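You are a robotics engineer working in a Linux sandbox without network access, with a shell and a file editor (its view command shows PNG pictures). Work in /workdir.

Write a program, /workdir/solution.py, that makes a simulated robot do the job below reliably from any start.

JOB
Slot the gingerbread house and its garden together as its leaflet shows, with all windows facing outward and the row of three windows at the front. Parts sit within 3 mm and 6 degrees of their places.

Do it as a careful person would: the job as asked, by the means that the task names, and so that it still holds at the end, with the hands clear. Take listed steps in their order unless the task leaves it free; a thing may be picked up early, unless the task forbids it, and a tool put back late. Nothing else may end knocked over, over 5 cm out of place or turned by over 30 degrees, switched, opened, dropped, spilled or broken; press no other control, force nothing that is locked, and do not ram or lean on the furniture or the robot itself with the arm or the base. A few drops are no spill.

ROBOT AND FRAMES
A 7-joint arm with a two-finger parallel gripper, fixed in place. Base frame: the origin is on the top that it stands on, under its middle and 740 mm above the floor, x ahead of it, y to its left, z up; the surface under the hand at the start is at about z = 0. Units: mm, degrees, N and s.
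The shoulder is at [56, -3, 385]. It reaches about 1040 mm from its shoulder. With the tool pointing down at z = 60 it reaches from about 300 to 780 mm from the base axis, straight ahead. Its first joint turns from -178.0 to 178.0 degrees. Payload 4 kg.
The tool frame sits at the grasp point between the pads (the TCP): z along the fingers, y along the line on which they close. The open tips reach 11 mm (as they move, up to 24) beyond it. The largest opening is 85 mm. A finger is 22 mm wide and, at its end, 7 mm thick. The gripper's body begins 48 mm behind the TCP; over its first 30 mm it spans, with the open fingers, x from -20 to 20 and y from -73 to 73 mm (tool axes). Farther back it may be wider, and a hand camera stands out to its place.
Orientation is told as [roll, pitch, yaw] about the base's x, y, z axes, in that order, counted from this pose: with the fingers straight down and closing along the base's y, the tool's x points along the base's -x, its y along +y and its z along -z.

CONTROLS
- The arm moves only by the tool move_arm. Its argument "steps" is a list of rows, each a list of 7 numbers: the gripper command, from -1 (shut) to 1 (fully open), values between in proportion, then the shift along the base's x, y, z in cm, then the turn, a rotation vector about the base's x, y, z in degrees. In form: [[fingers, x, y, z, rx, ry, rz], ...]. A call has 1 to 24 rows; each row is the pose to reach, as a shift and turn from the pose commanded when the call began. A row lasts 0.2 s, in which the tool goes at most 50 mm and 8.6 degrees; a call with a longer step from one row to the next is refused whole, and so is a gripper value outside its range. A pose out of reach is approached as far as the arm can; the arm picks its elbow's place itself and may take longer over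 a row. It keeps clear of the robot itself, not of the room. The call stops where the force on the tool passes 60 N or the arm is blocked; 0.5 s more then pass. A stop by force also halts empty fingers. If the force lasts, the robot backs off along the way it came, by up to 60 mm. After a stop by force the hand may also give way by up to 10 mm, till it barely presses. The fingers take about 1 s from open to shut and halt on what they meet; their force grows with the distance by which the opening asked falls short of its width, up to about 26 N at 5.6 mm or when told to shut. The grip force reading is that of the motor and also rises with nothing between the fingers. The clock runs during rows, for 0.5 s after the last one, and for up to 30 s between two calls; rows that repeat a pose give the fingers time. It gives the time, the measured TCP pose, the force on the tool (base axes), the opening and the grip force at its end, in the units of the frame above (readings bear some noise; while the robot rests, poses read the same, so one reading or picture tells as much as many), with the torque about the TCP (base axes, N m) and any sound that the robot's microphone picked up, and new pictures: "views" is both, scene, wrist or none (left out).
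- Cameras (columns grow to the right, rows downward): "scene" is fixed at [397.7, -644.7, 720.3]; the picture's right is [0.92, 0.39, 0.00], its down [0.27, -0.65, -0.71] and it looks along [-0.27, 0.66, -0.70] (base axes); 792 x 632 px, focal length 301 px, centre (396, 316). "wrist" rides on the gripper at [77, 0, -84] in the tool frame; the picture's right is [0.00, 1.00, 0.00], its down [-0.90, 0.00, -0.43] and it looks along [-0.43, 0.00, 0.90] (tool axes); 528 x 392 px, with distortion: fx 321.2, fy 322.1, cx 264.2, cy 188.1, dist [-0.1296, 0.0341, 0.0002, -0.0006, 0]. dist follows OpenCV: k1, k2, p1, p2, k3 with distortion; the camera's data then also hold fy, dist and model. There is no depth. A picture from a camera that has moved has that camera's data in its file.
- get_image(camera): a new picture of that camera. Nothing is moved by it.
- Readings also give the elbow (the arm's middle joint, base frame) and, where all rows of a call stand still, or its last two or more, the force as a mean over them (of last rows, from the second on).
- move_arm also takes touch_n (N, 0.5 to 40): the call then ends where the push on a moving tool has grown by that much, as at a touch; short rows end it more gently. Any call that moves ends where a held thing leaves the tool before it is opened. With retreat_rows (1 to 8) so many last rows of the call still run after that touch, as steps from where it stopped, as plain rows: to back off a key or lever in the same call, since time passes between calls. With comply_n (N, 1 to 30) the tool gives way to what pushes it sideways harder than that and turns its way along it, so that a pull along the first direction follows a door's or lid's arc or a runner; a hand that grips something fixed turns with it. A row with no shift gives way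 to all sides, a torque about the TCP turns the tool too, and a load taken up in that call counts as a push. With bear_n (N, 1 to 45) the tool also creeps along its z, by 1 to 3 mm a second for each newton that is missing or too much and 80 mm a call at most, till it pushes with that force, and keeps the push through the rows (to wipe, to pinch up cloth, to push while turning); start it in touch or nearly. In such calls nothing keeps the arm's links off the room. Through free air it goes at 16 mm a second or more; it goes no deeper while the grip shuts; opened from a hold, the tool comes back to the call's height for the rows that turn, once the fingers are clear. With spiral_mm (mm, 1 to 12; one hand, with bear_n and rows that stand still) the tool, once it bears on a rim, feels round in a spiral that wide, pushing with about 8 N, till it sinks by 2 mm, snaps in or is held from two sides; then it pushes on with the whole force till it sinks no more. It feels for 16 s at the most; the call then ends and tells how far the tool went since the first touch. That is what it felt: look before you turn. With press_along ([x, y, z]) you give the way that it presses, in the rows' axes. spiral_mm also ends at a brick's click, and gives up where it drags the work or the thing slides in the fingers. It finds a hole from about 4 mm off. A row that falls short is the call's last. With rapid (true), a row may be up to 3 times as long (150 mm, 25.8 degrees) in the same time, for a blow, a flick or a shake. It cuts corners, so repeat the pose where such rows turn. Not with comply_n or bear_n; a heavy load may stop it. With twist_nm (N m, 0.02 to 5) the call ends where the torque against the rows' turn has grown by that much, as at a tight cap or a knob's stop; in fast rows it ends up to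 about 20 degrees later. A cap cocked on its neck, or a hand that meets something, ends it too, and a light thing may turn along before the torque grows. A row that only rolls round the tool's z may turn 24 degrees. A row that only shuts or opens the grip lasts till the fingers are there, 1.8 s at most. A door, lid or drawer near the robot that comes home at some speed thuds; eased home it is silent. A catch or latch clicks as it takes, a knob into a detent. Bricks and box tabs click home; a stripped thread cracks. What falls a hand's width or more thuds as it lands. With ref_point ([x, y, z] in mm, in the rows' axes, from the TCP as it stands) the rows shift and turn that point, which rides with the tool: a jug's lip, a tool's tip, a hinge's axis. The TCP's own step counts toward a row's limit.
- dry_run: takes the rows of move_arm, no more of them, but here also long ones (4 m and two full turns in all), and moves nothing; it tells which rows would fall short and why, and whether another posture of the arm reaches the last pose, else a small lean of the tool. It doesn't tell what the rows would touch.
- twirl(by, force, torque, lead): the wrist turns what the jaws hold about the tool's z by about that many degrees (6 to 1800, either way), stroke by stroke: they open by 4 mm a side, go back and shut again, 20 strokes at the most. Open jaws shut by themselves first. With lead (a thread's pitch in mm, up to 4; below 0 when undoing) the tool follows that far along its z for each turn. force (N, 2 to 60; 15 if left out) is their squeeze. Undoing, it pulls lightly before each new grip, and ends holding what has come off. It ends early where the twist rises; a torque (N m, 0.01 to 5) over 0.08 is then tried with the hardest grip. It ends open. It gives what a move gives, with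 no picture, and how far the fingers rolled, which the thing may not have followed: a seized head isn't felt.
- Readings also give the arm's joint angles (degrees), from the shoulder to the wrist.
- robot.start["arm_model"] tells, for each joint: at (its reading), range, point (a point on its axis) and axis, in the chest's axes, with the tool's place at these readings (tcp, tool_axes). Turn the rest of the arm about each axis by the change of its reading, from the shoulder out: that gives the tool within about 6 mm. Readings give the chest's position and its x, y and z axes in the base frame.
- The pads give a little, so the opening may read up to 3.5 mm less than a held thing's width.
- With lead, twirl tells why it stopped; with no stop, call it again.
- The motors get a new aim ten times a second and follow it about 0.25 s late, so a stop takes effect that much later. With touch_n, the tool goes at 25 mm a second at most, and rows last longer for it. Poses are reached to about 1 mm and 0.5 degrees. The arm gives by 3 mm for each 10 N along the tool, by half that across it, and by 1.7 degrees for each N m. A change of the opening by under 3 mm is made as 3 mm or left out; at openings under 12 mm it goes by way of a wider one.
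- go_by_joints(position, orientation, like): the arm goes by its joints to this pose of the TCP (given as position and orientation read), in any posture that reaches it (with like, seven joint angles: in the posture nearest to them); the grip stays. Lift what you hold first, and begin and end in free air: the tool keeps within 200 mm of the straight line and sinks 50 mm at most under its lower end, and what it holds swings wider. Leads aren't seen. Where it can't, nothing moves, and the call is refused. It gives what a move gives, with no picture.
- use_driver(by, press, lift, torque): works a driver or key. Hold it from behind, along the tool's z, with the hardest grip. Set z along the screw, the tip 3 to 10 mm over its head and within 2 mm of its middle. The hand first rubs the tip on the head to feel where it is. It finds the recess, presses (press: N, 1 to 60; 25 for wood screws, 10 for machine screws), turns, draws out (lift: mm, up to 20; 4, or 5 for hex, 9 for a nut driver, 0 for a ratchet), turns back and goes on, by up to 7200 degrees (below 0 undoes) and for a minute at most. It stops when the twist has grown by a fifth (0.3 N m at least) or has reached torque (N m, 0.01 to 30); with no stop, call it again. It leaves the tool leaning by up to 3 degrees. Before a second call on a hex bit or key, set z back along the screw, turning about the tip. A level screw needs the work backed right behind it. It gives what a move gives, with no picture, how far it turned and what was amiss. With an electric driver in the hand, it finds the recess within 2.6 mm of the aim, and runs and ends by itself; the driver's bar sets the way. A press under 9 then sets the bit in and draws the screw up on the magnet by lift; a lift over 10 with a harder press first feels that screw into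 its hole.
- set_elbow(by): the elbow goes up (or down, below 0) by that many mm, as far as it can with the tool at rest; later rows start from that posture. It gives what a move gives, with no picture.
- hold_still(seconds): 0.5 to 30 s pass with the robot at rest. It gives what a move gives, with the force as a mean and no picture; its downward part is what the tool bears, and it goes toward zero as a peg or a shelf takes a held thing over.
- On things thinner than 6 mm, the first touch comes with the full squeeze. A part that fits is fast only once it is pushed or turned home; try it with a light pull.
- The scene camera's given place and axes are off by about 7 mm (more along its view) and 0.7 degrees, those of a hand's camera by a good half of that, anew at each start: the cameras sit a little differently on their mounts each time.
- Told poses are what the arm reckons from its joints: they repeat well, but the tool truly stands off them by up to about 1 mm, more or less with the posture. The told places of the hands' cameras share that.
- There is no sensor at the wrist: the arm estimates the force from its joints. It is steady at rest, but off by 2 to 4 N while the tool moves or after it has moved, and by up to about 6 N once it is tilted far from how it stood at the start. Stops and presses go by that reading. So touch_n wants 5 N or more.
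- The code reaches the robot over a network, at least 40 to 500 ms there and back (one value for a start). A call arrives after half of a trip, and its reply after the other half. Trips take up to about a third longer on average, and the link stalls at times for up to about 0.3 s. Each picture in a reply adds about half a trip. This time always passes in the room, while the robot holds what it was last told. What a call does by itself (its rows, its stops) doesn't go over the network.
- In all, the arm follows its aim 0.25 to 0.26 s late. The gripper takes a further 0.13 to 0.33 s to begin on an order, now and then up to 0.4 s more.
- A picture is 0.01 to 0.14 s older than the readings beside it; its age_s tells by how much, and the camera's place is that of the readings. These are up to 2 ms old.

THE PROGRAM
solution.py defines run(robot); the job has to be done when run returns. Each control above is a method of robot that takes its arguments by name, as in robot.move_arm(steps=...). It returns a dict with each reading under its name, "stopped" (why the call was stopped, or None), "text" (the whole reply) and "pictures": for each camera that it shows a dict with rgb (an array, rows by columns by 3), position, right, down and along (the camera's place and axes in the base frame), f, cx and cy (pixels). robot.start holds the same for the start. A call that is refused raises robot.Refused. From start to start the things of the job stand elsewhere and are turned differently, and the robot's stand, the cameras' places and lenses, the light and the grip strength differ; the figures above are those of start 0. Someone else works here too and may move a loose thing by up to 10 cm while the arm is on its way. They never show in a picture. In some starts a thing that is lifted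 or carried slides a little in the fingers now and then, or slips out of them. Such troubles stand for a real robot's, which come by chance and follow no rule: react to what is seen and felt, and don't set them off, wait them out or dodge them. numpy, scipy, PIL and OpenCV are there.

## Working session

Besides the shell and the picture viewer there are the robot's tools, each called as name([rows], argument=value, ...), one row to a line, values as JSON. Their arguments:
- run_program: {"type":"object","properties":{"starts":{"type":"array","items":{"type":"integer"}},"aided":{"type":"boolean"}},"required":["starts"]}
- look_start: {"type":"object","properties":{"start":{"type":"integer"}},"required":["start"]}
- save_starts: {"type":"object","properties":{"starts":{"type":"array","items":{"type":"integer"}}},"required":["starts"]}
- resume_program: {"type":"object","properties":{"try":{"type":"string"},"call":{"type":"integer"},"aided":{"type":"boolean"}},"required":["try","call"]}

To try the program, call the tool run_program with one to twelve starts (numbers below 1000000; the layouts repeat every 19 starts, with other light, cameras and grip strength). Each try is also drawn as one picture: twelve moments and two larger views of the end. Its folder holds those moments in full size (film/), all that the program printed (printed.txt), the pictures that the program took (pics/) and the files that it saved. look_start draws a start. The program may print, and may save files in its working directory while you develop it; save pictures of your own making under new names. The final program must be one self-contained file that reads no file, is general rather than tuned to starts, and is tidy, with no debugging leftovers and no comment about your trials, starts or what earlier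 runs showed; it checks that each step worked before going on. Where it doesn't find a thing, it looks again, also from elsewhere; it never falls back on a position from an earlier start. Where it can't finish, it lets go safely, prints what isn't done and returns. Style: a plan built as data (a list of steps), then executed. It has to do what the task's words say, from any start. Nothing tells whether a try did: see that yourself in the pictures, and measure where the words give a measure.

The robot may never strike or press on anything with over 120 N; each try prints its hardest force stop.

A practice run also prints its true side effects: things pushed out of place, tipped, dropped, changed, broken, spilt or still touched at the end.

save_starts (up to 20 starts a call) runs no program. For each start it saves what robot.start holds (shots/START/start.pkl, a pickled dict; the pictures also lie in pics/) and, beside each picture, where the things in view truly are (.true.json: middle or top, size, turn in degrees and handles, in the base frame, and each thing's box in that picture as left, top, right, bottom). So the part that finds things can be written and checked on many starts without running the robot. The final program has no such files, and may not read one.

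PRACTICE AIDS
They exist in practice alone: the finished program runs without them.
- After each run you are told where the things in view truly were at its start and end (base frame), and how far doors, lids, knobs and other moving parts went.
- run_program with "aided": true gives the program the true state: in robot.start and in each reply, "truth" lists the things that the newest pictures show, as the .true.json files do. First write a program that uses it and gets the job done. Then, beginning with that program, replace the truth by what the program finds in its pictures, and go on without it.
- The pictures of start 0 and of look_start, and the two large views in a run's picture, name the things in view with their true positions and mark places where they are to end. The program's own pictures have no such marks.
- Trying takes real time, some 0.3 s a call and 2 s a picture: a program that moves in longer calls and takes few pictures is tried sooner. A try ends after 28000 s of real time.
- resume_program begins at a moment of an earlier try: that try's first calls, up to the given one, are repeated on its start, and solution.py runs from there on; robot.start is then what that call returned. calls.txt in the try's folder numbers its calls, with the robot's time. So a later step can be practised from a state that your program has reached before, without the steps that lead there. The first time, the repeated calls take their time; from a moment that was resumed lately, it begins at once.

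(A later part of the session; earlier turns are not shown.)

```bash
cd /workdir; ls; wc -l src/*; cat src/a_frames* src/b_shapes*
```

```text
build.sh
devlib.py
dv.py
pics
runs
shots
solution.py
src
start0
tmp
vis0.py
  103 src/a_frames.py
  285 src/b_shapes.py
  106 src/c_search.py
  214 src/c_vision.py
  136 src/d_parts.py
  133 src/e_arm.py
  137 src/f_room.py
  264 src/g_scout.py
  359 src/h_builder.py
 1737 total
"""Slot the gingerbread house and its garden together as the leaflet shows.

Every part has a 3-D model. The models are fitted to the hand camera's pictures to find the parts,
to see how a part sits in the fingers, and to line it up with its slot. PLAN lists the steps.
Lengths are in mm and angles in degrees; a pose is a 4 x 4 matrix.
"""
from contextlib import suppress
from dataclasses import dataclass, field
from functools import cache, cached_property
from itertools import permutations, product

import cv2
import numpy as np
from scipy.ndimage import gaussian_filter1d
from scipy.optimize import least_squares
from scipy.spatial.transform import Rotation

# ---------------------------------------------------------------- poses

X, Y, Z = np.eye(3)


def shift(*offset):
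    pose = np.eye(4)
    pose[:3, 3] = np.ravel(offset)
    return pose


def turn(vector):
    pose = np.eye(4)
    pose[:3, :3] = Rotation.from_rotvec(np.array(vector, float), degrees=True).as_matrix()
    return pose


def frame(origin, x, z):
    pose = shift(origin)
    pose[:3, :3] = np.column_stack([x, np.cross(z, x), z])
    return pose


def motion(six):
    return shift(six[:3]) @ turn(six[3:])


def six_of(pose):
    return np.r_[pose[:3, 3], Rotation.from_matrix(pose[:3, :3]).as_rotvec(degrees=True)]


def inv(pose):
    return np.linalg.inv(pose)


def apply(pose, points):
    return np.asarray(points, float) @ pose[:3, :3].T + pose[:3, 3]


def unit(vectors):
    return vectors / np.maximum(np.linalg.norm(vectors, axis=-1, keepdims=True), 1e-9)


def norm(vectors):
    return np.linalg.norm(vectors, axis=-1)


def heading(vector):
    return np.degrees(np.arctan2(vector[1], vector[0]))


def angle(a, b):
    return np.degrees(np.arccos(np.clip(unit(a) @ unit(b), -1, 1)))


def blend(a, b, share):
    """The pose that lies this share of the way from a to b."""
    return a @ motion(six_of(inv(a) @ b) * share)


def covariance(spread):
    """The spread of a pose is given as six deviations (shift, then turn) or as a covariance."""
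    return np.diag(np.square(spread)) if np.ndim(spread) == 1 else spread


def about(pivot, spread):
    """The covariance, in a thing's own axes, of a spread that is told in the axes of a pivot."""
    slopes = np.array([six_of(pivot @ motion(d / 100) @ inv(pivot)) * 100 for d in np.eye(6)])
    return slopes.T @ covariance(spread) @ slopes


TOOL_DOWN = turn(180 * Y)


def tool_pose(reply):
    pose = shift(reply['position'])
    pose[:3, :3] = Rotation.from_euler('xyz', reply['orientation'], degrees=True).as_matrix()
    return pose @ TOOL_DOWN


def told_mount(reply):
    """The hand camera's pose on the tool, as the robot tells it."""
    picture = reply['pictures']['wrist']
    return motion(six_of(inv(tool_pose(reply)) @ frame(picture['position'], picture['right'], picture['along'])))


# ---------------------------------------------------------------- shapes

# Colours as ranges of hue (degrees), saturation and value.
COLOURS = dict(
    ginger=((18, 30), (.54, .95), (.12, 1)),
    crust=((-10, 32), (.15, .95), (0, 1)),
    chocolate=((12, 27), (.25, .66), (.06, .62)),
    icing=((-180, 180), (0, .17), (.45, 1)),
    piping=((-180, 180), (0, .45), (.3, 1)),
    pane=((33, 60), (.25, .9), (.45, 1)),
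    amber=((25, 52), (.12, 1), (.3, 1)),
    red=((-10, 11), (.5, 1), (.15, 1)),
    fir=((94, 125), (.4, 1), (.1, 1)),
    lime=((66, 86), (.4, 1), (.2, 1)),
    wafer=((30, 44), (.38, .75), (.15, 1)),
    cream=((30, 62), (.1, .72), (.12, 1)),
    black=((-180, 180), (0, .4), (0, .33)),
    hollow=((-180, 180), (0, 1), (0, .45)),
    shade=((-180, 180), (0, .5), (.1, .7)),
    dull=((-180, 180), (0, .3), (.1, .7)),
    wood=((34, 54), (.17, .38), (.25, 1)),
    table=((195, 225), (.25, 1), (.1, 1)),
)
COLOUR_INDEX = {name: i for i, name in enumerate(COLOURS)}
PIPING, UNKNOWN = COLOUR_INDEX['piping'], len(COLOURS)     # piping is too thin for its edges to be found
UPRIGHT = turn(90 * X)


def oblong(x0, x1, y0, y1, radius=0):
    """An anticlockwise outline, with rounded corners if asked."""
    corners = [(x1, y1), (x0, y1), (x0, y0), (x1, y0)]
    if not radius:
        return np.array(corners, float)
    inward = [(-1, -1), (1, -1), (1, 1), (-1, 1)]
    arcs = np.radians(np.linspace(0, 90, 5) + 90 * np.arange(4)[:, None])
    rims = np.stack([np.cos(arcs), np.sin(arcs)], -1)
    return (np.array(corners)[:, None] + radius * (np.array(inward)[:, None] + rims)).reshape(-1, 2)


def centred(width, depth, radius=0, x=0, y=0):
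    return oblong(x - width / 2, x + width / 2, y - depth / 2, y + depth / 2, radius)


def circle(diameter, x=0, y=0):
    around = np.linspace(0, 2 * np.pi, 32, endpoint=False)
    return np.c_[np.cos(around), np.sin(around)] * diameter / 2 + [x, y]


def mirrored(half):
    """A whole outline from its right half, given from the bottom up."""
    return np.array(half + [(-x, y) for x, y in half[::-1] if x], float)


def at_height(outline, z):
    return np.c_[outline, np.full(len(outline), z)]


def band(low, high, colour):
    return [([np.array([low[i - 1], low[i], high[i], high[i - 1]])], colour) for i in range(len(low))]


def slab(outline, z0, z1, colour, holes=(), lining=None):
    """The faces of an outline drawn out along z. A face is its loops and its colour."""
    loops = [outline] + [hole[::-1] for hole in holes]
    faces = [([at_height(loop, z1) for loop in loops], colour), ([at_height(loop, z0)[::-1] for loop in loops], colour)]
    for loop in loops:
        faces += band(at_height(loop, z0), at_height(loop, z1), colour if loop is outline else lining or colour)
    return faces


def loft(*levels):
    """The faces over a row of (outline, z, colour up to the next level)."""
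    rings = [at_height(outline, z) for outline, z, _ in levels]
    faces = [([rings[0][::-1]], levels[0][2]), ([rings[-1]], levels[-1][2])]
    for low, high, level in zip(rings, rings[1:], levels):
        faces += band(low, high, level[2])
    return faces


def lathe(*levels):
    return loft(*[(circle(diameter), z, colour) for diameter, z, colour in levels])


def patch(outline, z, colour):
    return [([at_height(outline, z)], colour)]


def pitted(outline, z0, z1, colour, holes, floor):
    """A slab with holes that are dark inside."""
    return slab(outline, z0, z1, colour, holes, 'hollow') + [face for hole in holes for face in patch(hole, floor, 'hollow')]


def moved(pose, faces):
    return [([apply(pose, loop) for loop in loops], colour) for loops, colour in faces]


def plate(half, colour, trim=()):
    """An upright plate, 8 thick, with its trim towards -y."""
    return moved(UPRIGHT, slab(mirrored(half), -4, 4, colour) + list(trim))


def window(x0, x1, z0, z1, face=4):
    return slab(oblong(x0, x1, z0, z1), face, face + .75, 'piping') + patch(oblong(x0, x1, z0, z1), face + .8, 'pane')


def bead(x0, x1, z0, z1):
    """A line of icing on both faces of a plate."""
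    return slab(oblong(x0, x1, z0, z1), -4.6, 4.6, 'piping')


class Shape:
    """Flat coloured faces, with points strewn along their edges and over their surface."""

    def __init__(self, faces):
        self.colour = np.array([COLOUR_INDEX[colour] for _, colour in faces])
        outer = [loops[0] for loops, _ in faces]
        twice_area = np.array([np.cross(loop, np.roll(loop, -1, 0)).sum(0) for loop in outer])
        self.normal, self.area = unit(twice_area), norm(twice_area) / 2
        self.origin = np.array([loop.mean(0) for loop in outer])
        first = unit(np.array([loop[1] - loop[0] for loop in outer]))
        self.axes = np.stack([first, np.cross(self.normal, first)], 1)
        self.sides = np.zeros((len(faces), max(sum(map(len, loops)) for loops, _ in faces), 2, 2), 'f4')
        edges = {}
        for f, (loops, _) in enumerate(faces):
            ends = np.concatenate([np.stack([loop, np.roll(loop, -1, 0)], 1) for loop in loops])
            self.sides[f, :len(ends)] = (ends - self.origin[f]) @ self.axes[f].T
            for a, b in np.round(ends, 3):
                edges.setdefault((tuple(b), tuple(a)), [None, None])[1] = f
                edges.setdefault((tuple(a), tuple(b)), [None, None])[0] = f
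        self.extent = np.abs(self.sides).max((1, 2))
        corners = np.concatenate(outer)
        self.low, self.high = corners.min(0), corners.max(0)
        self.middle, self.radius = (self.low + self.high) / 2, norm(self.high - self.low) / 2
        self.round = np.ptp(norm(corners[np.argsort(-norm(corners[:, :2]))[:32], :2])) < .01 and len(faces) > 90
        self._strew_edges([(a, b, f, f if g is None else g) for (a, b), (f, g) in edges.items()
                           if f is not None and (g is None or a < b) and self.colour[f] != PIPING])
        self._strew_surface()

    def _strew_edges(self, edges):
        a, b = np.array([e[0] for e in edges]), np.array([e[1] for e in edges])
        counts = np.ceil(norm(b - a) / max(1, self.radius / 100)).astype(int)
        self.edge = np.repeat(np.arange(len(edges)), counts)
        share = np.concatenate([(np.arange(n) + .5) / n for n in counts])
        self.step = ((b - a) / counts[:, None])[self.edge]
        self.point = a[self.edge] + share[:, None] * (b - a)[self.edge]
        self.beside = np.array([e[2:] for e in edges])[self.edge]
        self.rank = np.arange(len(share)) * .618034 % 1

    def _strew_surface(self):
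        random = np.random.default_rng(0)
        chance = self.extent.prod(1)
        face = random.choice(len(chance), 3000, p=chance / chance.sum())
        flat = random.uniform(-1, 1, (len(face), 2)) * self.extent[face]
        inside = self._encloses(face, flat)
        face, flat = face[inside], flat[inside]
        points = self.origin[face] + np.einsum('nk,nkj->nj', flat, self.axes[face])
        bare = self.trace(points + 500 * self.normal[face], -self.normal[face])[1] == face
        self.spot, self.spot_face = points[bare], face[bare]
        self.cloud = np.r_[self.point[self.rank < .3], self.spot[:int(self.area.sum() / 60)]]

    def _encloses(self, face, flat):
        (x0, y0), (x1, y1) = (self.sides[face] - flat[:, None, None].astype('f4')).transpose(2, 3, 0, 1)
        return (((y0 > 0) != (y1 > 0)) & ((x0 * y1 > x1 * y0) == (y1 > y0))).sum(1) % 2 == 1

    def trace(self, eye, rays):
        """How far each ray goes (in its own lengths) and which face it meets, or inf and -1."""
        eye = np.atleast_2d(eye)
        slope = rays @ self.normal.T
        reach = ((self.origin * self.normal).sum(1) - eye @ self.normal.T) / np.minimum(slope, -1e-9)
        u, v = [eye @ axis.T - (self.origin * axis).sum(1) + reach * (rays @ axis.T) for axis in self.axes.swapaxes(0, 1)]
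        ray, face = np.nonzero((slope < 0) & (reach > 0) & (abs(u) <= self.extent[:, 0]) & (abs(v) <= self.extent[:, 1]))
        inside = self._encloses(face, np.c_[u[ray, face], v[ray, face]])
        order = np.argsort(-reach[ray, face][inside])
        ray, face = ray[inside][order], face[inside][order]
        distance, met = np.full(len(rays), np.inf), np.full(len(rays), -1)
        distance[ray], met[ray] = reach[ray, face], face
        return distance, met


BASE_TOP = 24
SLOPE = 38
RACK_FLOOR, RACK_TOP = 5, 16
GROOVES = (130, 35, -55, -130)
STRIP_HOLES = (-50, 0, 50)


def base_shape():
    holes = [centred(9, 51, x=-54, y=39), centred(9, 51, x=54, y=39), centred(39, 21, x=-21, y=-25.5),
             centred(23, 9, x=26, y=-19.5), centred(21, 9, x=-82, y=-59), centred(31, 9, x=-20, y=-97),
             centred(31, 9, x=48, y=-97), circle(10, 100, -51), circle(23, 94, -93)]
    faces = pitted(centred(231.8, 229.8, 12), 12, BASE_TOP, 'ginger', holes, 12) + slab(centred(254, 254), 0, 11.5, 'dull')
    for k in range(4):
        faces += slab(centred(24.2, 11.2, x=26, y=-35.5 - 14 * k), BASE_TOP, BASE_TOP + .5, 'icing')
    return Shape(faces)


def rack_shape():
    faces = slab(centred(319, 309), 0, RACK_FLOOR, 'wood')
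    for y, side in product(GROOVES, (-9.7, 9.7)):
        faces += slab(centred(319, 9.5, y=y + side), RACK_FLOOR, RACK_TOP, 'wood')
    return Shape(faces)


def gable_shape():
    half = [(23, 0), (25, 2), (25, 11.5), (66, 11.5), (66, 55.3), (62, 61.3), (56, 61.3), (53, 57.3), (53, 36), (44, 36),
            (44, 129.5), (36.4, 135.4), (42, 142.6), (42.1, 146.1), (34.3, 152.1), (31, 151.1), (25.4, 143.8), (6, 158.8),
            (6, 177.5), (4.5, 179)]
    return Shape(plate(half, 'ginger', [face for z in range(25, 122, 16) for face in bead(-36, 36, z - .8, z + .8)]))


def wall_shape(trim):
    return Shape(plate([(47.3, 0), (49.3, 2), (49.3, 24.6), (58.9, 24.6), (58.9, 2), (60.9, 0), (73.9, 0), (73.9, 108.7)],
                       'ginger', trim))


def roof_shape():
    outline = oblong(-80, 80, -42, 29, 4)
    outline = np.r_[outline[:5], [(39, 29), (39, 38.3), (-39, 38.3), (-39, 29)], outline[5:]]
    faces = slab(outline, 0, 8, 'chocolate', [centred(10, 16, x=x) for x in (-54, 54)])
    faces += slab(oblong(-36, 36, 35.5, 39.4), 8, 9.6, 'icing')
    faces += moved(frame((0, 0, 0), Y, X), slab(np.array([(-21.4, 8), (17.5, 8), (-8.4, 26.8)]), -16, 16, 'ginger'))
    return Shape(faces + moved(shift(0, -21.4, 8) @ turn(55.3 * X), window(-11.6, 11.6, 3.3, 19.6, 0)))


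def stack_shape():
    return Shape(slab(centred(24, 28, 2), 0, 18, 'crust') + slab(centred(27.2, 31.2, 2.3), 18, 29, 'icing', [circle(12.8)], 'shade'))


def bay_shape():
    body = centred(38, 20, 1.5)
    faces = loft((centred(35, 17, .5), 0, 'crust'), (body, 1.5, 'crust'), (body, 53.5, 'icing'), (body, 55.8, 'icing'))
    return Shape(faces + moved(UPRIGHT, window(-16.5, 16.5, 21.1, 47.3, 10)))


def door_shape():
    return Shape(plate([(10, 0), (11, 1), (11, 11.5), (14, 11.5), (14, 57.4), (10, 64.7), (3.8, 67.7)], 'red',
                       [face for z0, z1 in ((17.6, 34.4), (40.5, 57.3)) for face in
                        slab(oblong(-8.4, 8.4, z0, z1), 4, 4.6, 'piping', [oblong(-7.5, 7.5, z0 + .9, z1 - .9)])]))


def railing_shape():
    half = [(14, 0), (15, 1), (15, 11.5), (24.9, 11.5), (24.9, 33.5), (20, 39.2), (15, 34.3), (10, 39.2), (5, 34.3), (0, 39.2)]
    return Shape(plate(half, 'chocolate', [face for x in range(-20, 21, 10) for face in bead(x - .8, x + .8, 13.4, 35.8)]))


def strip_shape():
    return Shape(pitted(centred(140, 40), 0, 17, 'wood', [circle(12, x) for x in STRIP_HOLES], RACK_FLOOR))


def leaflet_shape():
    return Shape(moved(shift(6 * Z) @ turn(60 * X), slab(oblong(-210, 210, 0, 297), -2, 0, 'icing')))


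SHAPES = dict(
    base=base_shape(), rack=rack_shape(), strip=strip_shape(), leaflet=leaflet_shape(), gable=gable_shape(),
    roof=roof_shape(), stack=stack_shape(), bay=bay_shape(), door=door_shape(), railing=railing_shape(),
    front_wall=wall_shape([face for x in (-32, 0, 32) for face in window(x - 11.8, x + 11.8, 69, 98.2)]
                          + slab(oblong(-46, 46, 62.8, 64.4), 4, 5.2, 'piping')),
    back_wall=wall_shape(window(-14.8, 14.8, 68.3, 96.7) + window(-31.8, 31.8, 4.6, 55.2)),
    trunk=Shape(plate([(9, 0), (10.3, 1.3), (10.3, 24.5), (24.8, 34), (26.9, 52.1), (18.8, 69.8), (6.6, 75.7), (4.7, 72.8),
                       (4.7, 42.8)], 'fir')),
    crown=Shape(plate([(4.7, 20.4), (4.7, 2), (6.7, 0), (17.8, 0), (25.6, 10.6), (26.8, 28.3), (18.8, 48.2), (6, 58)], 'lime')),
    pot=Shape(lathe((9, 0, 'wafer'), (12, 1.5, 'wafer'), (12, 28.7, 'cream'), (9, 30.2, 'cream'))
              + patch(circle(6.6), 30.3, 'chocolate')),
    pillar_box=Shape(lathe((19.4, 0, 'red'), (21.5, 1, 'red'), (21.5, 33.5, 'hollow'), (21.5, 37, 'red'), (21.5, 45.3, 'red'),
                           (24.9, 45.6, 'red'), (20, 48.6, 'red'), (13, 50.8, 'red'), (2, 52, 'red'))),
    lamp=Shape(lathe((7, 0, 'black'), (8.8, 1, 'black'), (8.8, 78.7, 'amber'), (16.9, 78.9, 'amber'), (21.9, 93.2, 'black'),
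                     (1, 100, 'black'))),
)


def fingertip(width):
    """How far the tips reach beyond the TCP at this opening."""
    return np.sqrt(57 ** 2 - (width / 2 - 5.2) ** 2) - 32.7


def hand_boxes(width):
    """The hand as boxes in the tool frame: x0, x1, y0, y1, z0, z1. The fingers come first, from their tips up."""
    tip, y = fingertip(width), width / 2
    finger = [(-11, 11, y, y + 7.5, tip - 37.5, tip), (-8, 8, y + 7, y + 15, tip - 37.5, tip - 5),
              (-16, 16, y, y + 33, tip - 53, tip - 36), (-20, 20, min(y, 18), y + 45 - .3 * y, tip - 72, tip - 52),
              (-20, 20, 0, 64 + .28 * y, -100, -48)]
    boxes = [box for x0, x1, y0, y1, z0, z1 in finger for box in ((x0, x1, y0, y1, z0, z1), (x0, x1, -y1, -y0, z0, z1))]
    return np.array(boxes + [(-60, -28, -22, 22, -127, -78), (38, 104, -19, 19, -124, -76), (30, 93, -52, 52, -183, -123),
                             (-50, 50, -50, 50, -360, -96)], float)
```

```bash
cd /workdir; cat src/c_vision* src/c_search*
```

```text
# ---------------------------------------------------------------- vision

def colour_maps(rgb):
    """For each colour, how well each pixel agrees with it (0 to 1)."""
    hue, saturation, value = cv2.cvtColor(cv2.GaussianBlur(rgb.astype('f4') / 255, (0, 0), .6), cv2.COLOR_RGB2HSV).transpose(2, 0, 1)
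    maps = []
    for hues, saturations, values in COLOURS.values():
        off = abs((hue - np.mean(hues) + 180) % 360 - 180) - (hues[1] - hues[0]) / 2
        error = (np.maximum(off, 0) / (3 + .6 / (saturation * value + .02))) ** 2
        error += ((saturation - np.clip(saturation, *saturations)) / .07) ** 2
        error += ((value - np.clip(value, *values)) / .07) ** 2
        maps.append(np.exp(-error / 2))
    return np.round(255 * np.array(maps)).astype('u1')


class View:
    """A picture from the hand's camera, with the tool's pose and the fingers as they were."""

    def __init__(self, reply, mount):
        picture = reply['pictures']['wrist']
        self.rgb = np.ascontiguousarray(picture['rgb'][..., :3], 'u1')
        self.size = np.array(self.rgb.shape[1::-1])
        self.lens = np.array([[picture['f'], 0, picture['cx']], [0, picture['fy'], picture['cy']], [0, 0, 1]], float)
        self.distortion = np.array(picture['dist'], float)
        self.tool = tool_pose(reply)
        self.camera = self.tool @ mount
        self.maps = colour_maps(self.rgb)
        self.free = self._free_of_fingers(reply['width'])

    def _free_of_fingers(self, width):
        free = np.zeros(self.rgb.shape[:2], 'u1')
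        free[4:-4, 4:-4] = 1
        for box in hand_boxes(width)[:8]:
            corners = apply(self.tool, list(product(*box.reshape(3, 2))))
            pairs = np.linspace(corners[:, None], corners[None], 4).reshape(-1, 3)
            cv2.fillConvexPoly(free, cv2.convexHull(np.round(self.project(pairs)).astype('i4')), 0)
        return free > 0

    def project(self, points):
        local = (points - self.camera[:3, 3]) @ self.camera[:3, :3]
        flat = local[..., :2] / np.maximum(local[..., 2:], 1e-3)
        square = np.minimum((flat ** 2).sum(-1, keepdims=True), 2)
        k1, k2, p1, p2, k3 = self.distortion
        flat = flat * (1 + square * (k1 + square * (k2 + square * k3)) + 2 * np.clip(flat, -2, 2) @ [[p2], [p1]])
        return (flat + square * [p2, p1]) * np.diag(self.lens)[:2] + self.lens[:2, 2]

    def rays(self, pixels):
        flat = cv2.undistortPoints(np.array(pixels, float).reshape(-1, 1, 2), self.lens, self.distortion)[:, 0]
        return unit(np.c_[flat, np.ones(len(flat))]) @ self.camera[:3, :3].T

    def cell(self, pixels):
        columns_rows = np.clip(np.round(pixels), 0, self.size - 1).astype(int)
        return columns_rows[..., 1], columns_rows[..., 0]

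    def shows(self, pixels):
        return self.free[self.cell(pixels)]

    def agreement(self, colour, pixels):
        return self.maps[(colour, *self.cell(pixels))] / np.float32(255)

    def trace(self, rays, scene):
        """What the rays would meet among the (shape, pose) pairs: distance, which pair, colour and normal."""
        eye, count = self.camera[:3, 3], len(rays)
        distance, which, colour, normal = np.full(count, np.inf), np.full(count, -1), np.full(count, UNKNOWN), 0 * rays
        for i, (shape, pose) in enumerate(scene):
            near = np.flatnonzero(norm(np.cross(rays, apply(pose, shape.middle) - eye)) < shape.radius)
            if len(near):
                reach, face = shape.trace(apply(inv(pose), eye), rays[near] @ pose[:3, :3])
                first = reach < distance[near]
                near, face = near[first], face[first]
                distance[near], which[near], colour[near] = reach[first], i, shape.colour[face]
                normal[near] = shape.normal[face] @ pose[:3, :3].T
        return distance, which, colour, normal


@dataclass
class Fit:
    pose: np.ndarray
    edges: float = 0            # share of the edges due in the pictures that are there
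    colours: float = 0          # share of the surface that has its colour
    count: int = 0              # edge points due in the pictures
    spread: np.ndarray = None   # covariance of the pose, in the thing's own axes

    @property
    def quality(self):
        return self.edges ** 1.5 * self.colours ** .5 * min(1, self.count / 16)


def due_edges(view, shape, pose, others):
    """Edge points that the picture should show.

    Gives their index, pixel and direction across; for both sides the colour and slope; and which way is outward.
    """
    eye = view.camera[:3, 3]
    facing = ((apply(inv(pose), eye) - shape.origin) * shape.normal).sum(1)[shape.beside] > 0
    normals, colours = shape.normal[shape.beside] @ pose[:3, :3].T, shape.colour[shape.beside]
    marked = (normals.prod(1).sum(1) < .82) | (colours[:, 0] != colours[:, 1]) | (shape.beside[:, 0] == shape.beside[:, 1])
    points = apply(pose, shape.point)
    pixels = view.project(points)
    along = view.project(apply(pose, shape.point + shape.step)) - pixels
    index = np.flatnonzero(facing.any(1) & (marked | ~facing.all(1)) & (shape.rank < norm(along) / 3) & view.shows(pixels))
    index = index[np.argsort(shape.rank[index] / norm(along[index]))[:700]]
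    if not len(index):
        return None
    pixels, across = pixels[index], unit(along[index]) @ [[0, -1], [1, 0]]
    sides = pixels + 1.3 * np.array([across, -across])
    rays = np.r_[unit(points[index] - eye), view.rays(sides)]
    distance, which, colour, normal = [a.reshape(3, len(index), *a.shape[1:]) for a in view.trace(rays, [(shape, pose)] + others)]
    colour, normal = np.where(colour[1:] == PIPING, UNKNOWN, colour[1:]), normal[1:]
    own = (colour == colours[index].T) & ((normal * normals[index].swapaxes(0, 1)).sum(2) > .9)
    crease = facing[index].all(1) & (shape.beside[index, 0] != shape.beside[index, 1])
    plain = np.where(crease, own.all(0), ((colour == colours[index].T) & facing[index].T).any(0))
    contrast = (colour[0] != colour[1]) | (normal.prod(0).sum(1) < .82)
    keep = plain & contrast & (distance[0] > norm(points[index] - eye) - .4) & view.shows(sides).all(0)
    outward = (which[2] == 0) * 1. - (which[1] == 0)
    return (index[keep], pixels[keep], across[keep], colour[:, keep], normal[:, keep, 2], outward[keep]) if keep.any() else None


def find_edges(view, pixels, across, colour, upward, span):
    """The best few steps in the picture across each edge point: their offsets and how well they fit."""
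    offsets = np.arange(-span - 2, span + 2.1, .5)
    line = pixels[:, None] + offsets[:, None] * across[:, None]
    lanes = [(line + k * (across @ [[0, 1], [-1, 0]])[:, None]).astype('f4') for k in (-.8, .8)]
    profile = np.mean([cv2.remap(view.rgb, lane, None, cv2.INTER_CUBIC, borderMode=cv2.BORDER_REPLICATE) for lane in lanes], 0)
    gradient = gaussian_filter1d(profile, 1.4, axis=1, order=1, mode='nearest') * 2
    strength = norm(gradient)
    before, here, after = strength[:, 3:-5], strength[:, 4:-4], strength[:, 5:-3]
    line, weight = line[:, 4:-4], here ** 2 / (here ** 2 + 8 ** 2) * (here > before) * (here >= after)
    for side, sign in ((0, 1), (1, -1)):
        known = (colour[side] != UNKNOWN)[:, None]
        expected = np.minimum(colour[side], colour[1 - side]) if not known.all() else colour[side]
        expected = np.where(known, colour[side][:, None], expected[:, None])
        agreement = np.max([view.agreement(expected, line + sign * k * across[:, None]) for k in (1.5, 3)], 0)
        weight *= np.where(known, .06 + .94 * agreement, 1 - .6 * agreement)
    brighter = gradient[:, 4:-4].sum(2) * np.where(colour[0] == colour[1], np.round(upward[0] - upward[1]), 0)[:, None]
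    weight *= np.where(brighter < 0, .15, 1) * (.4 + .6 * here / (here.max(1, keepdims=True) + 1e-6)) * view.shows(line)
    peak = offsets[4:-4] + .25 * np.clip((before - after) / np.minimum(before - 2 * here + after, -1e-6), -1, 1)
    best = np.argsort(-weight, 1)[:, :3]
    return np.take_along_axis(peak, best, 1), np.take_along_axis(weight, best, 1)


def colour_share(views, shape, pose, others):
    """How well the pictures show the shape's colours. A small patch of colour counts for more than its size."""
    points, colour = apply(pose, shape.spot[:600]), shape.colour[shape.spot_face[:600]]
    area, agreed = np.zeros((2, UNKNOWN))
    for view in views:
        sight, pixels = points - view.camera[:3, 3], view.project(points)
        distance, _, _, normal = view.trace(unit(sight), [(shape, pose)] + others)
        weight = view.shows(pixels) * (abs(distance - norm(sight)) < .1) * (normal * unit(sight)).sum(1) ** 2
        area += np.bincount(colour, weight, UNKNOWN)
        agreed += np.bincount(colour, weight * view.agreement(colour, pixels), UNKNOWN)
    boost = (area + .15 * area.sum() + 1) ** -.5
    return float(agreed @ boost / (area @ boost + 1e-6))


def trim_contrast(view, shape, pose):
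    """How many times brighter the picture is where the shape's front has its raised trim than beside it."""
    spots = shape.spot[shape.normal[shape.spot_face, 1] < -.9]
    green = view.rgb[view.cell(view.project(apply(pose, spots)))][:, 1]
    trim = spots[:, 1] < np.percentile(spots[:, 1], 80) - .2
    return np.median(green[trim]) / (np.median(green[~trim]) + 1)


def fit(views, shape, start, spread, others=(), spans=(8, 3), prior=None, riders=(), play=None):
    """Move a shape till its edges lie on those in the pictures.

    spread is how far it may be from the prior pose (or the start): six deviations or a covariance, in its own axes.
    Wide spans (pixels) heed the outline alone. A seventh unknown lets blur widen or narrow it a little.
    riders are (shape, pose) pairs that move with it as one body.
    With play, a covariance, each edge counts for the quality by how far it would move within that.
    """
    others, pose = list(others), start
    prior = start if prior is None else prior
    stiffness = np.eye(7) / .25 ** 2
    stiffness[:6, :6] = np.linalg.inv(covariance(spread))
    for span in spans:
        found, bodies = [], [(shape, pose)] + [(rider, pose @ inv(start) @ place) for rider, place in riders]
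        for view, (body, place) in product(views, bodies):
            due = due_edges(view, body, place, others + [other for other in bodies if other[1] is not place])
            if due:
                index, pixels, across, colour, upward, outward = due
                points = apply(inv(pose) @ place, body.point[index])
                slopes = [((view.project(apply(pose @ motion(d), points)) - pixels) * across).sum(1) * 100 for d in np.eye(6) / 100]
                scale = view.lens[0, 0] / norm(apply(pose, points) - view.camera[:3, 3])
                shared = np.bincount(body.edge[index])[body.edge[index]] / 2 + .5
                variance = .2 ** 2 + shared * (.1 ** 2 + (.08 * scale) ** 2)
                found.append((np.column_stack(slopes + [outward]), variance, (.3 + (colour[0] != colour[1])) / shared ** .5,
                              *find_edges(view, pixels, across, colour, upward, span)))
        if not found:
            return Fit(start)
        slopes, variance, worth, offsets, weights = [np.concatenate(column) for column in zip(*found)]
        weights *= (slopes[:, 6:] != 0) | (span < 10)
        pull, step = stiffness @ np.r_[six_of(inv(pose) @ prior), 0], np.zeros(7)
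        for width in np.geomspace(span / 2, .5, 14):
            miss = offsets - (slopes @ step)[:, None]
            belief = weights / (1 + (miss / width) ** 2 / 3) ** 3
            belief /= belief.sum(1, keepdims=True) + .06
            information = slopes.T @ (slopes * (belief.sum(1) / variance)[:, None]) + stiffness
            step = np.linalg.solve(information, slopes.T @ ((belief * offsets).sum(1) / variance) + pull)
        pose = pose @ motion(step[:6])
    there = np.minimum(1, 3 * (weights * (abs(offsets - (slopes @ step)[:, None]) < 1.2)).max(1))
    if play is not None:
        worth *= norm(slopes[:, :6] @ np.linalg.cholesky(play))
    return Fit(pose, float(np.average(there, weights=worth)), colour_share(views, shape, pose, others),
               len(there), np.linalg.inv(information)[:6, :6])


def hunt(views, shape, pose, spread, others, play=None):
    """The best of many fits that begin here and there within the spread."""
    steps = np.random.default_rng(0).normal(size=(16, 6)) * np.linspace(0, 1.2, 16)[:, None]
    return max((fit(views, shape, pose @ motion(np.linalg.cholesky(covariance(spread)) @ step), spread, others, (10, 4, 2), pose, play=play)
                for step in steps), key=lambda found: found.quality)


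# ---------------------------------------------------------------- finding things

def spin(points, yaws):
    """Points turned about the vertical, for many turns at once."""
    cos, sin = np.cos(np.radians(yaws)), np.sin(np.radians(yaws))
    x, y, z = np.moveaxis(points, -1, 0)
    return np.stack(np.broadcast_arrays(cos * x - sin * y, sin * x + cos * y, z), -1)


def place_of(pose):
    return np.r_[pose[:2, 3], heading(pose[:3, 0])]


def has_fallen(pose):
    return angle(pose[:3, 2], Z) > 60


def way_up(pose):
    """The direction in which a part that rests so is lifted."""
    return Z if has_fallen(pose) else pose[:3, 2]


class Finder:
    """Looks for a shape that rests in a given way, by its colours. A place is x, y and yaw.

    For each way of looking at the shape it keeps some points on it and some just outside its outline.
    """

    SIGHTS = np.concatenate([spin(np.array([np.sin(lean), 0, np.cos(lean)]), np.linspace(0, 360, count, endpoint=False))
                             for lean, count in ((0, 1), (.35, 6), (.7, 12), (1.05, 12))])
    INSIDE, OUTSIDE = 40, 24

    def __init__(self, shape, rest, floor=0, on_table=True):
        self.shape, self.rest, self.on_table = shape, rest, on_table
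        self.random = np.random.default_rng(0)
        rim = self.random.permutation(len(shape.point))[:700]
        around = shape.point[rim] + ((5 if on_table else 2.5) + shape.radius / 80) * unit(shape.normal[shape.beside[rim]].sum(1))
        points = np.r_[shape.spot[:500], around]
        colours = shape.colour[np.r_[shape.spot_face[:500], shape.beside[rim, 0]]]
        outside, above = np.arange(len(points)) >= len(points) - len(rim), apply(rest, points)[:, 2] > floor
        chosen = []
        for sight in self.SIGHTS @ rest[:3, :3]:
            distance = shape.trace(points + 500 * sight, np.tile(-sight, (len(points), 1)))[0]
            seen = np.flatnonzero(~outside & above & (abs(distance - 500) < .1))
            chance = np.bincount(colours[seen])[colours[seen]] ** -.4 * (shape.normal[shape.spot_face[seen]] @ sight) ** 2
            chosen.append(np.r_[self.random.choice(seen, self.INSIDE, p=chance / chance.sum()),
                                np.resize(np.flatnonzero(outside & above & (distance == np.inf)), self.OUTSIDE)])
        self.points, self.colour = apply(rest, points)[np.array(chosen)].astype('f4'), colours[np.array(chosen)]
        self.middle = apply(rest, shape.middle)

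    def likeness(self, views, places):
        """How well the pictures suit each place: the shape's own colours within its outline, others around it."""
        origins, inside = at_height(places[:, :2], 0), np.arange(self.INSIDE + self.OUTSIDE) < self.INSIDE
        groups = np.c_[inside, ~inside].astype('f4')
        agreed, counted = np.zeros((2, len(places), 2))
        for view in views:
            near = np.flatnonzero((abs(view.project(origins + self.middle[2] * Z) / view.size - .5) < .55).all(1))
            sight = ((spin(view.camera[:3, 3] - origins[near], -places[near, 2]) - self.middle) @ self.SIGHTS.T).argmax(1)
            pixels = view.project(spin(self.points[sight], places[near, 2:]) + origins[near, None])
            shown, agreement = view.shows(pixels), abs(~inside - view.agreement(self.colour[sight], pixels))
            if self.on_table:
                table = view.agreement(COLOUR_INDEX['table'], pixels[:, ~inside])
                at_edge = np.clip(3 * table.mean(1, keepdims=True), .25, .8)    # the floor may show beside it
                agreement[:, ~inside] = np.maximum(table, at_edge * agreement[:, ~inside])
            agreed[near] += (agreement * shown) @ groups
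            counted[near] += shown @ groups
        return (((agreed + 1.5) / (counted + 6)) ** (.6, .9 if self.on_table else .35)).prod(1)

    def guesses(self, view, allowed):
        """Likely places from one picture, found by putting points of the shape on pixels of their colour."""
        points, colours = self.points[:, :self.INSIDE].reshape(-1, 3), self.colour[:, :self.INSIDE].ravel()
        places, eye = [np.zeros((0, 3))], view.camera[:3, 3]
        to_table = cv2.distanceTransform((view.maps[COLOUR_INDEX['table']] < 128).astype('u1'), cv2.DIST_L2, 3)
        usable = view.free & ((to_table < self.shape.radius * view.lens[0, 0] / eye[2]) | (not self.on_table))
        for colour in np.unique(colours):
            mask = (view.maps[colour] > 127) & usable
            if mask.any():
                _, blobs, stats, _ = cv2.connectedComponentsWithStats(mask.astype('u1'))
                chance = (stats[blobs[mask], cv2.CC_STAT_AREA] + 10.) ** -.6
                count = int(min(8 * chance.sum() + 1, 2500))
                rays = view.rays(self.random.choice(np.argwhere(mask)[:, ::-1], count, p=chance / chance.sum()))
                yaws = self.random.uniform(-180, 180, count)
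                anchors = spin(self.random.choice(points[colours == colour], count), yaws)
                spots = eye + rays * (anchors[:, 2:] - eye[2]) / np.minimum(rays[:, 2:], -.05) - anchors
                places.append(np.c_[spots[:, :2], yaws])
        places = np.concatenate(places)
        return self.sift([view], places[allowed(places[:, :2])], 20)

    def sift(self, views, places, count):
        """The best of these places, no two of them alike."""
        places, best = places[np.argsort(-self.likeness(views, places))], []
        while len(places) and len(best) < count:
            best.append(places[0])
            apart, turned = norm(places[:, :2] - places[0, :2]), abs((places[:, 2] - places[0, 2] + 180) % 360 - 180)
            places = places[(apart > 8 + self.shape.radius / 4) | ((turned > 40) & (has_fallen(self.rest) or not self.shape.round))]
        return np.reshape(best, (-1, 3))

    def best(self, views, places, keep, roam=1.):
        """The likeliest poses at or around these places."""
        size = roam * np.array([2 + self.shape.radius / 15] * 2 + [12])
        for count, scale in ((48, 1), (36, .7), (26, .5), (18, .3), (16, .2), (14, .1)):
            places = self.sift(views, places, count)
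            places = np.concatenate([places] + [places + self.random.normal(size=places.shape) * size * scale for _ in range(14)])
        return [shift(x, y, 0) @ turn(yaw * Z) @ self.rest for x, y, yaw in self.sift(views, places, keep)]
```

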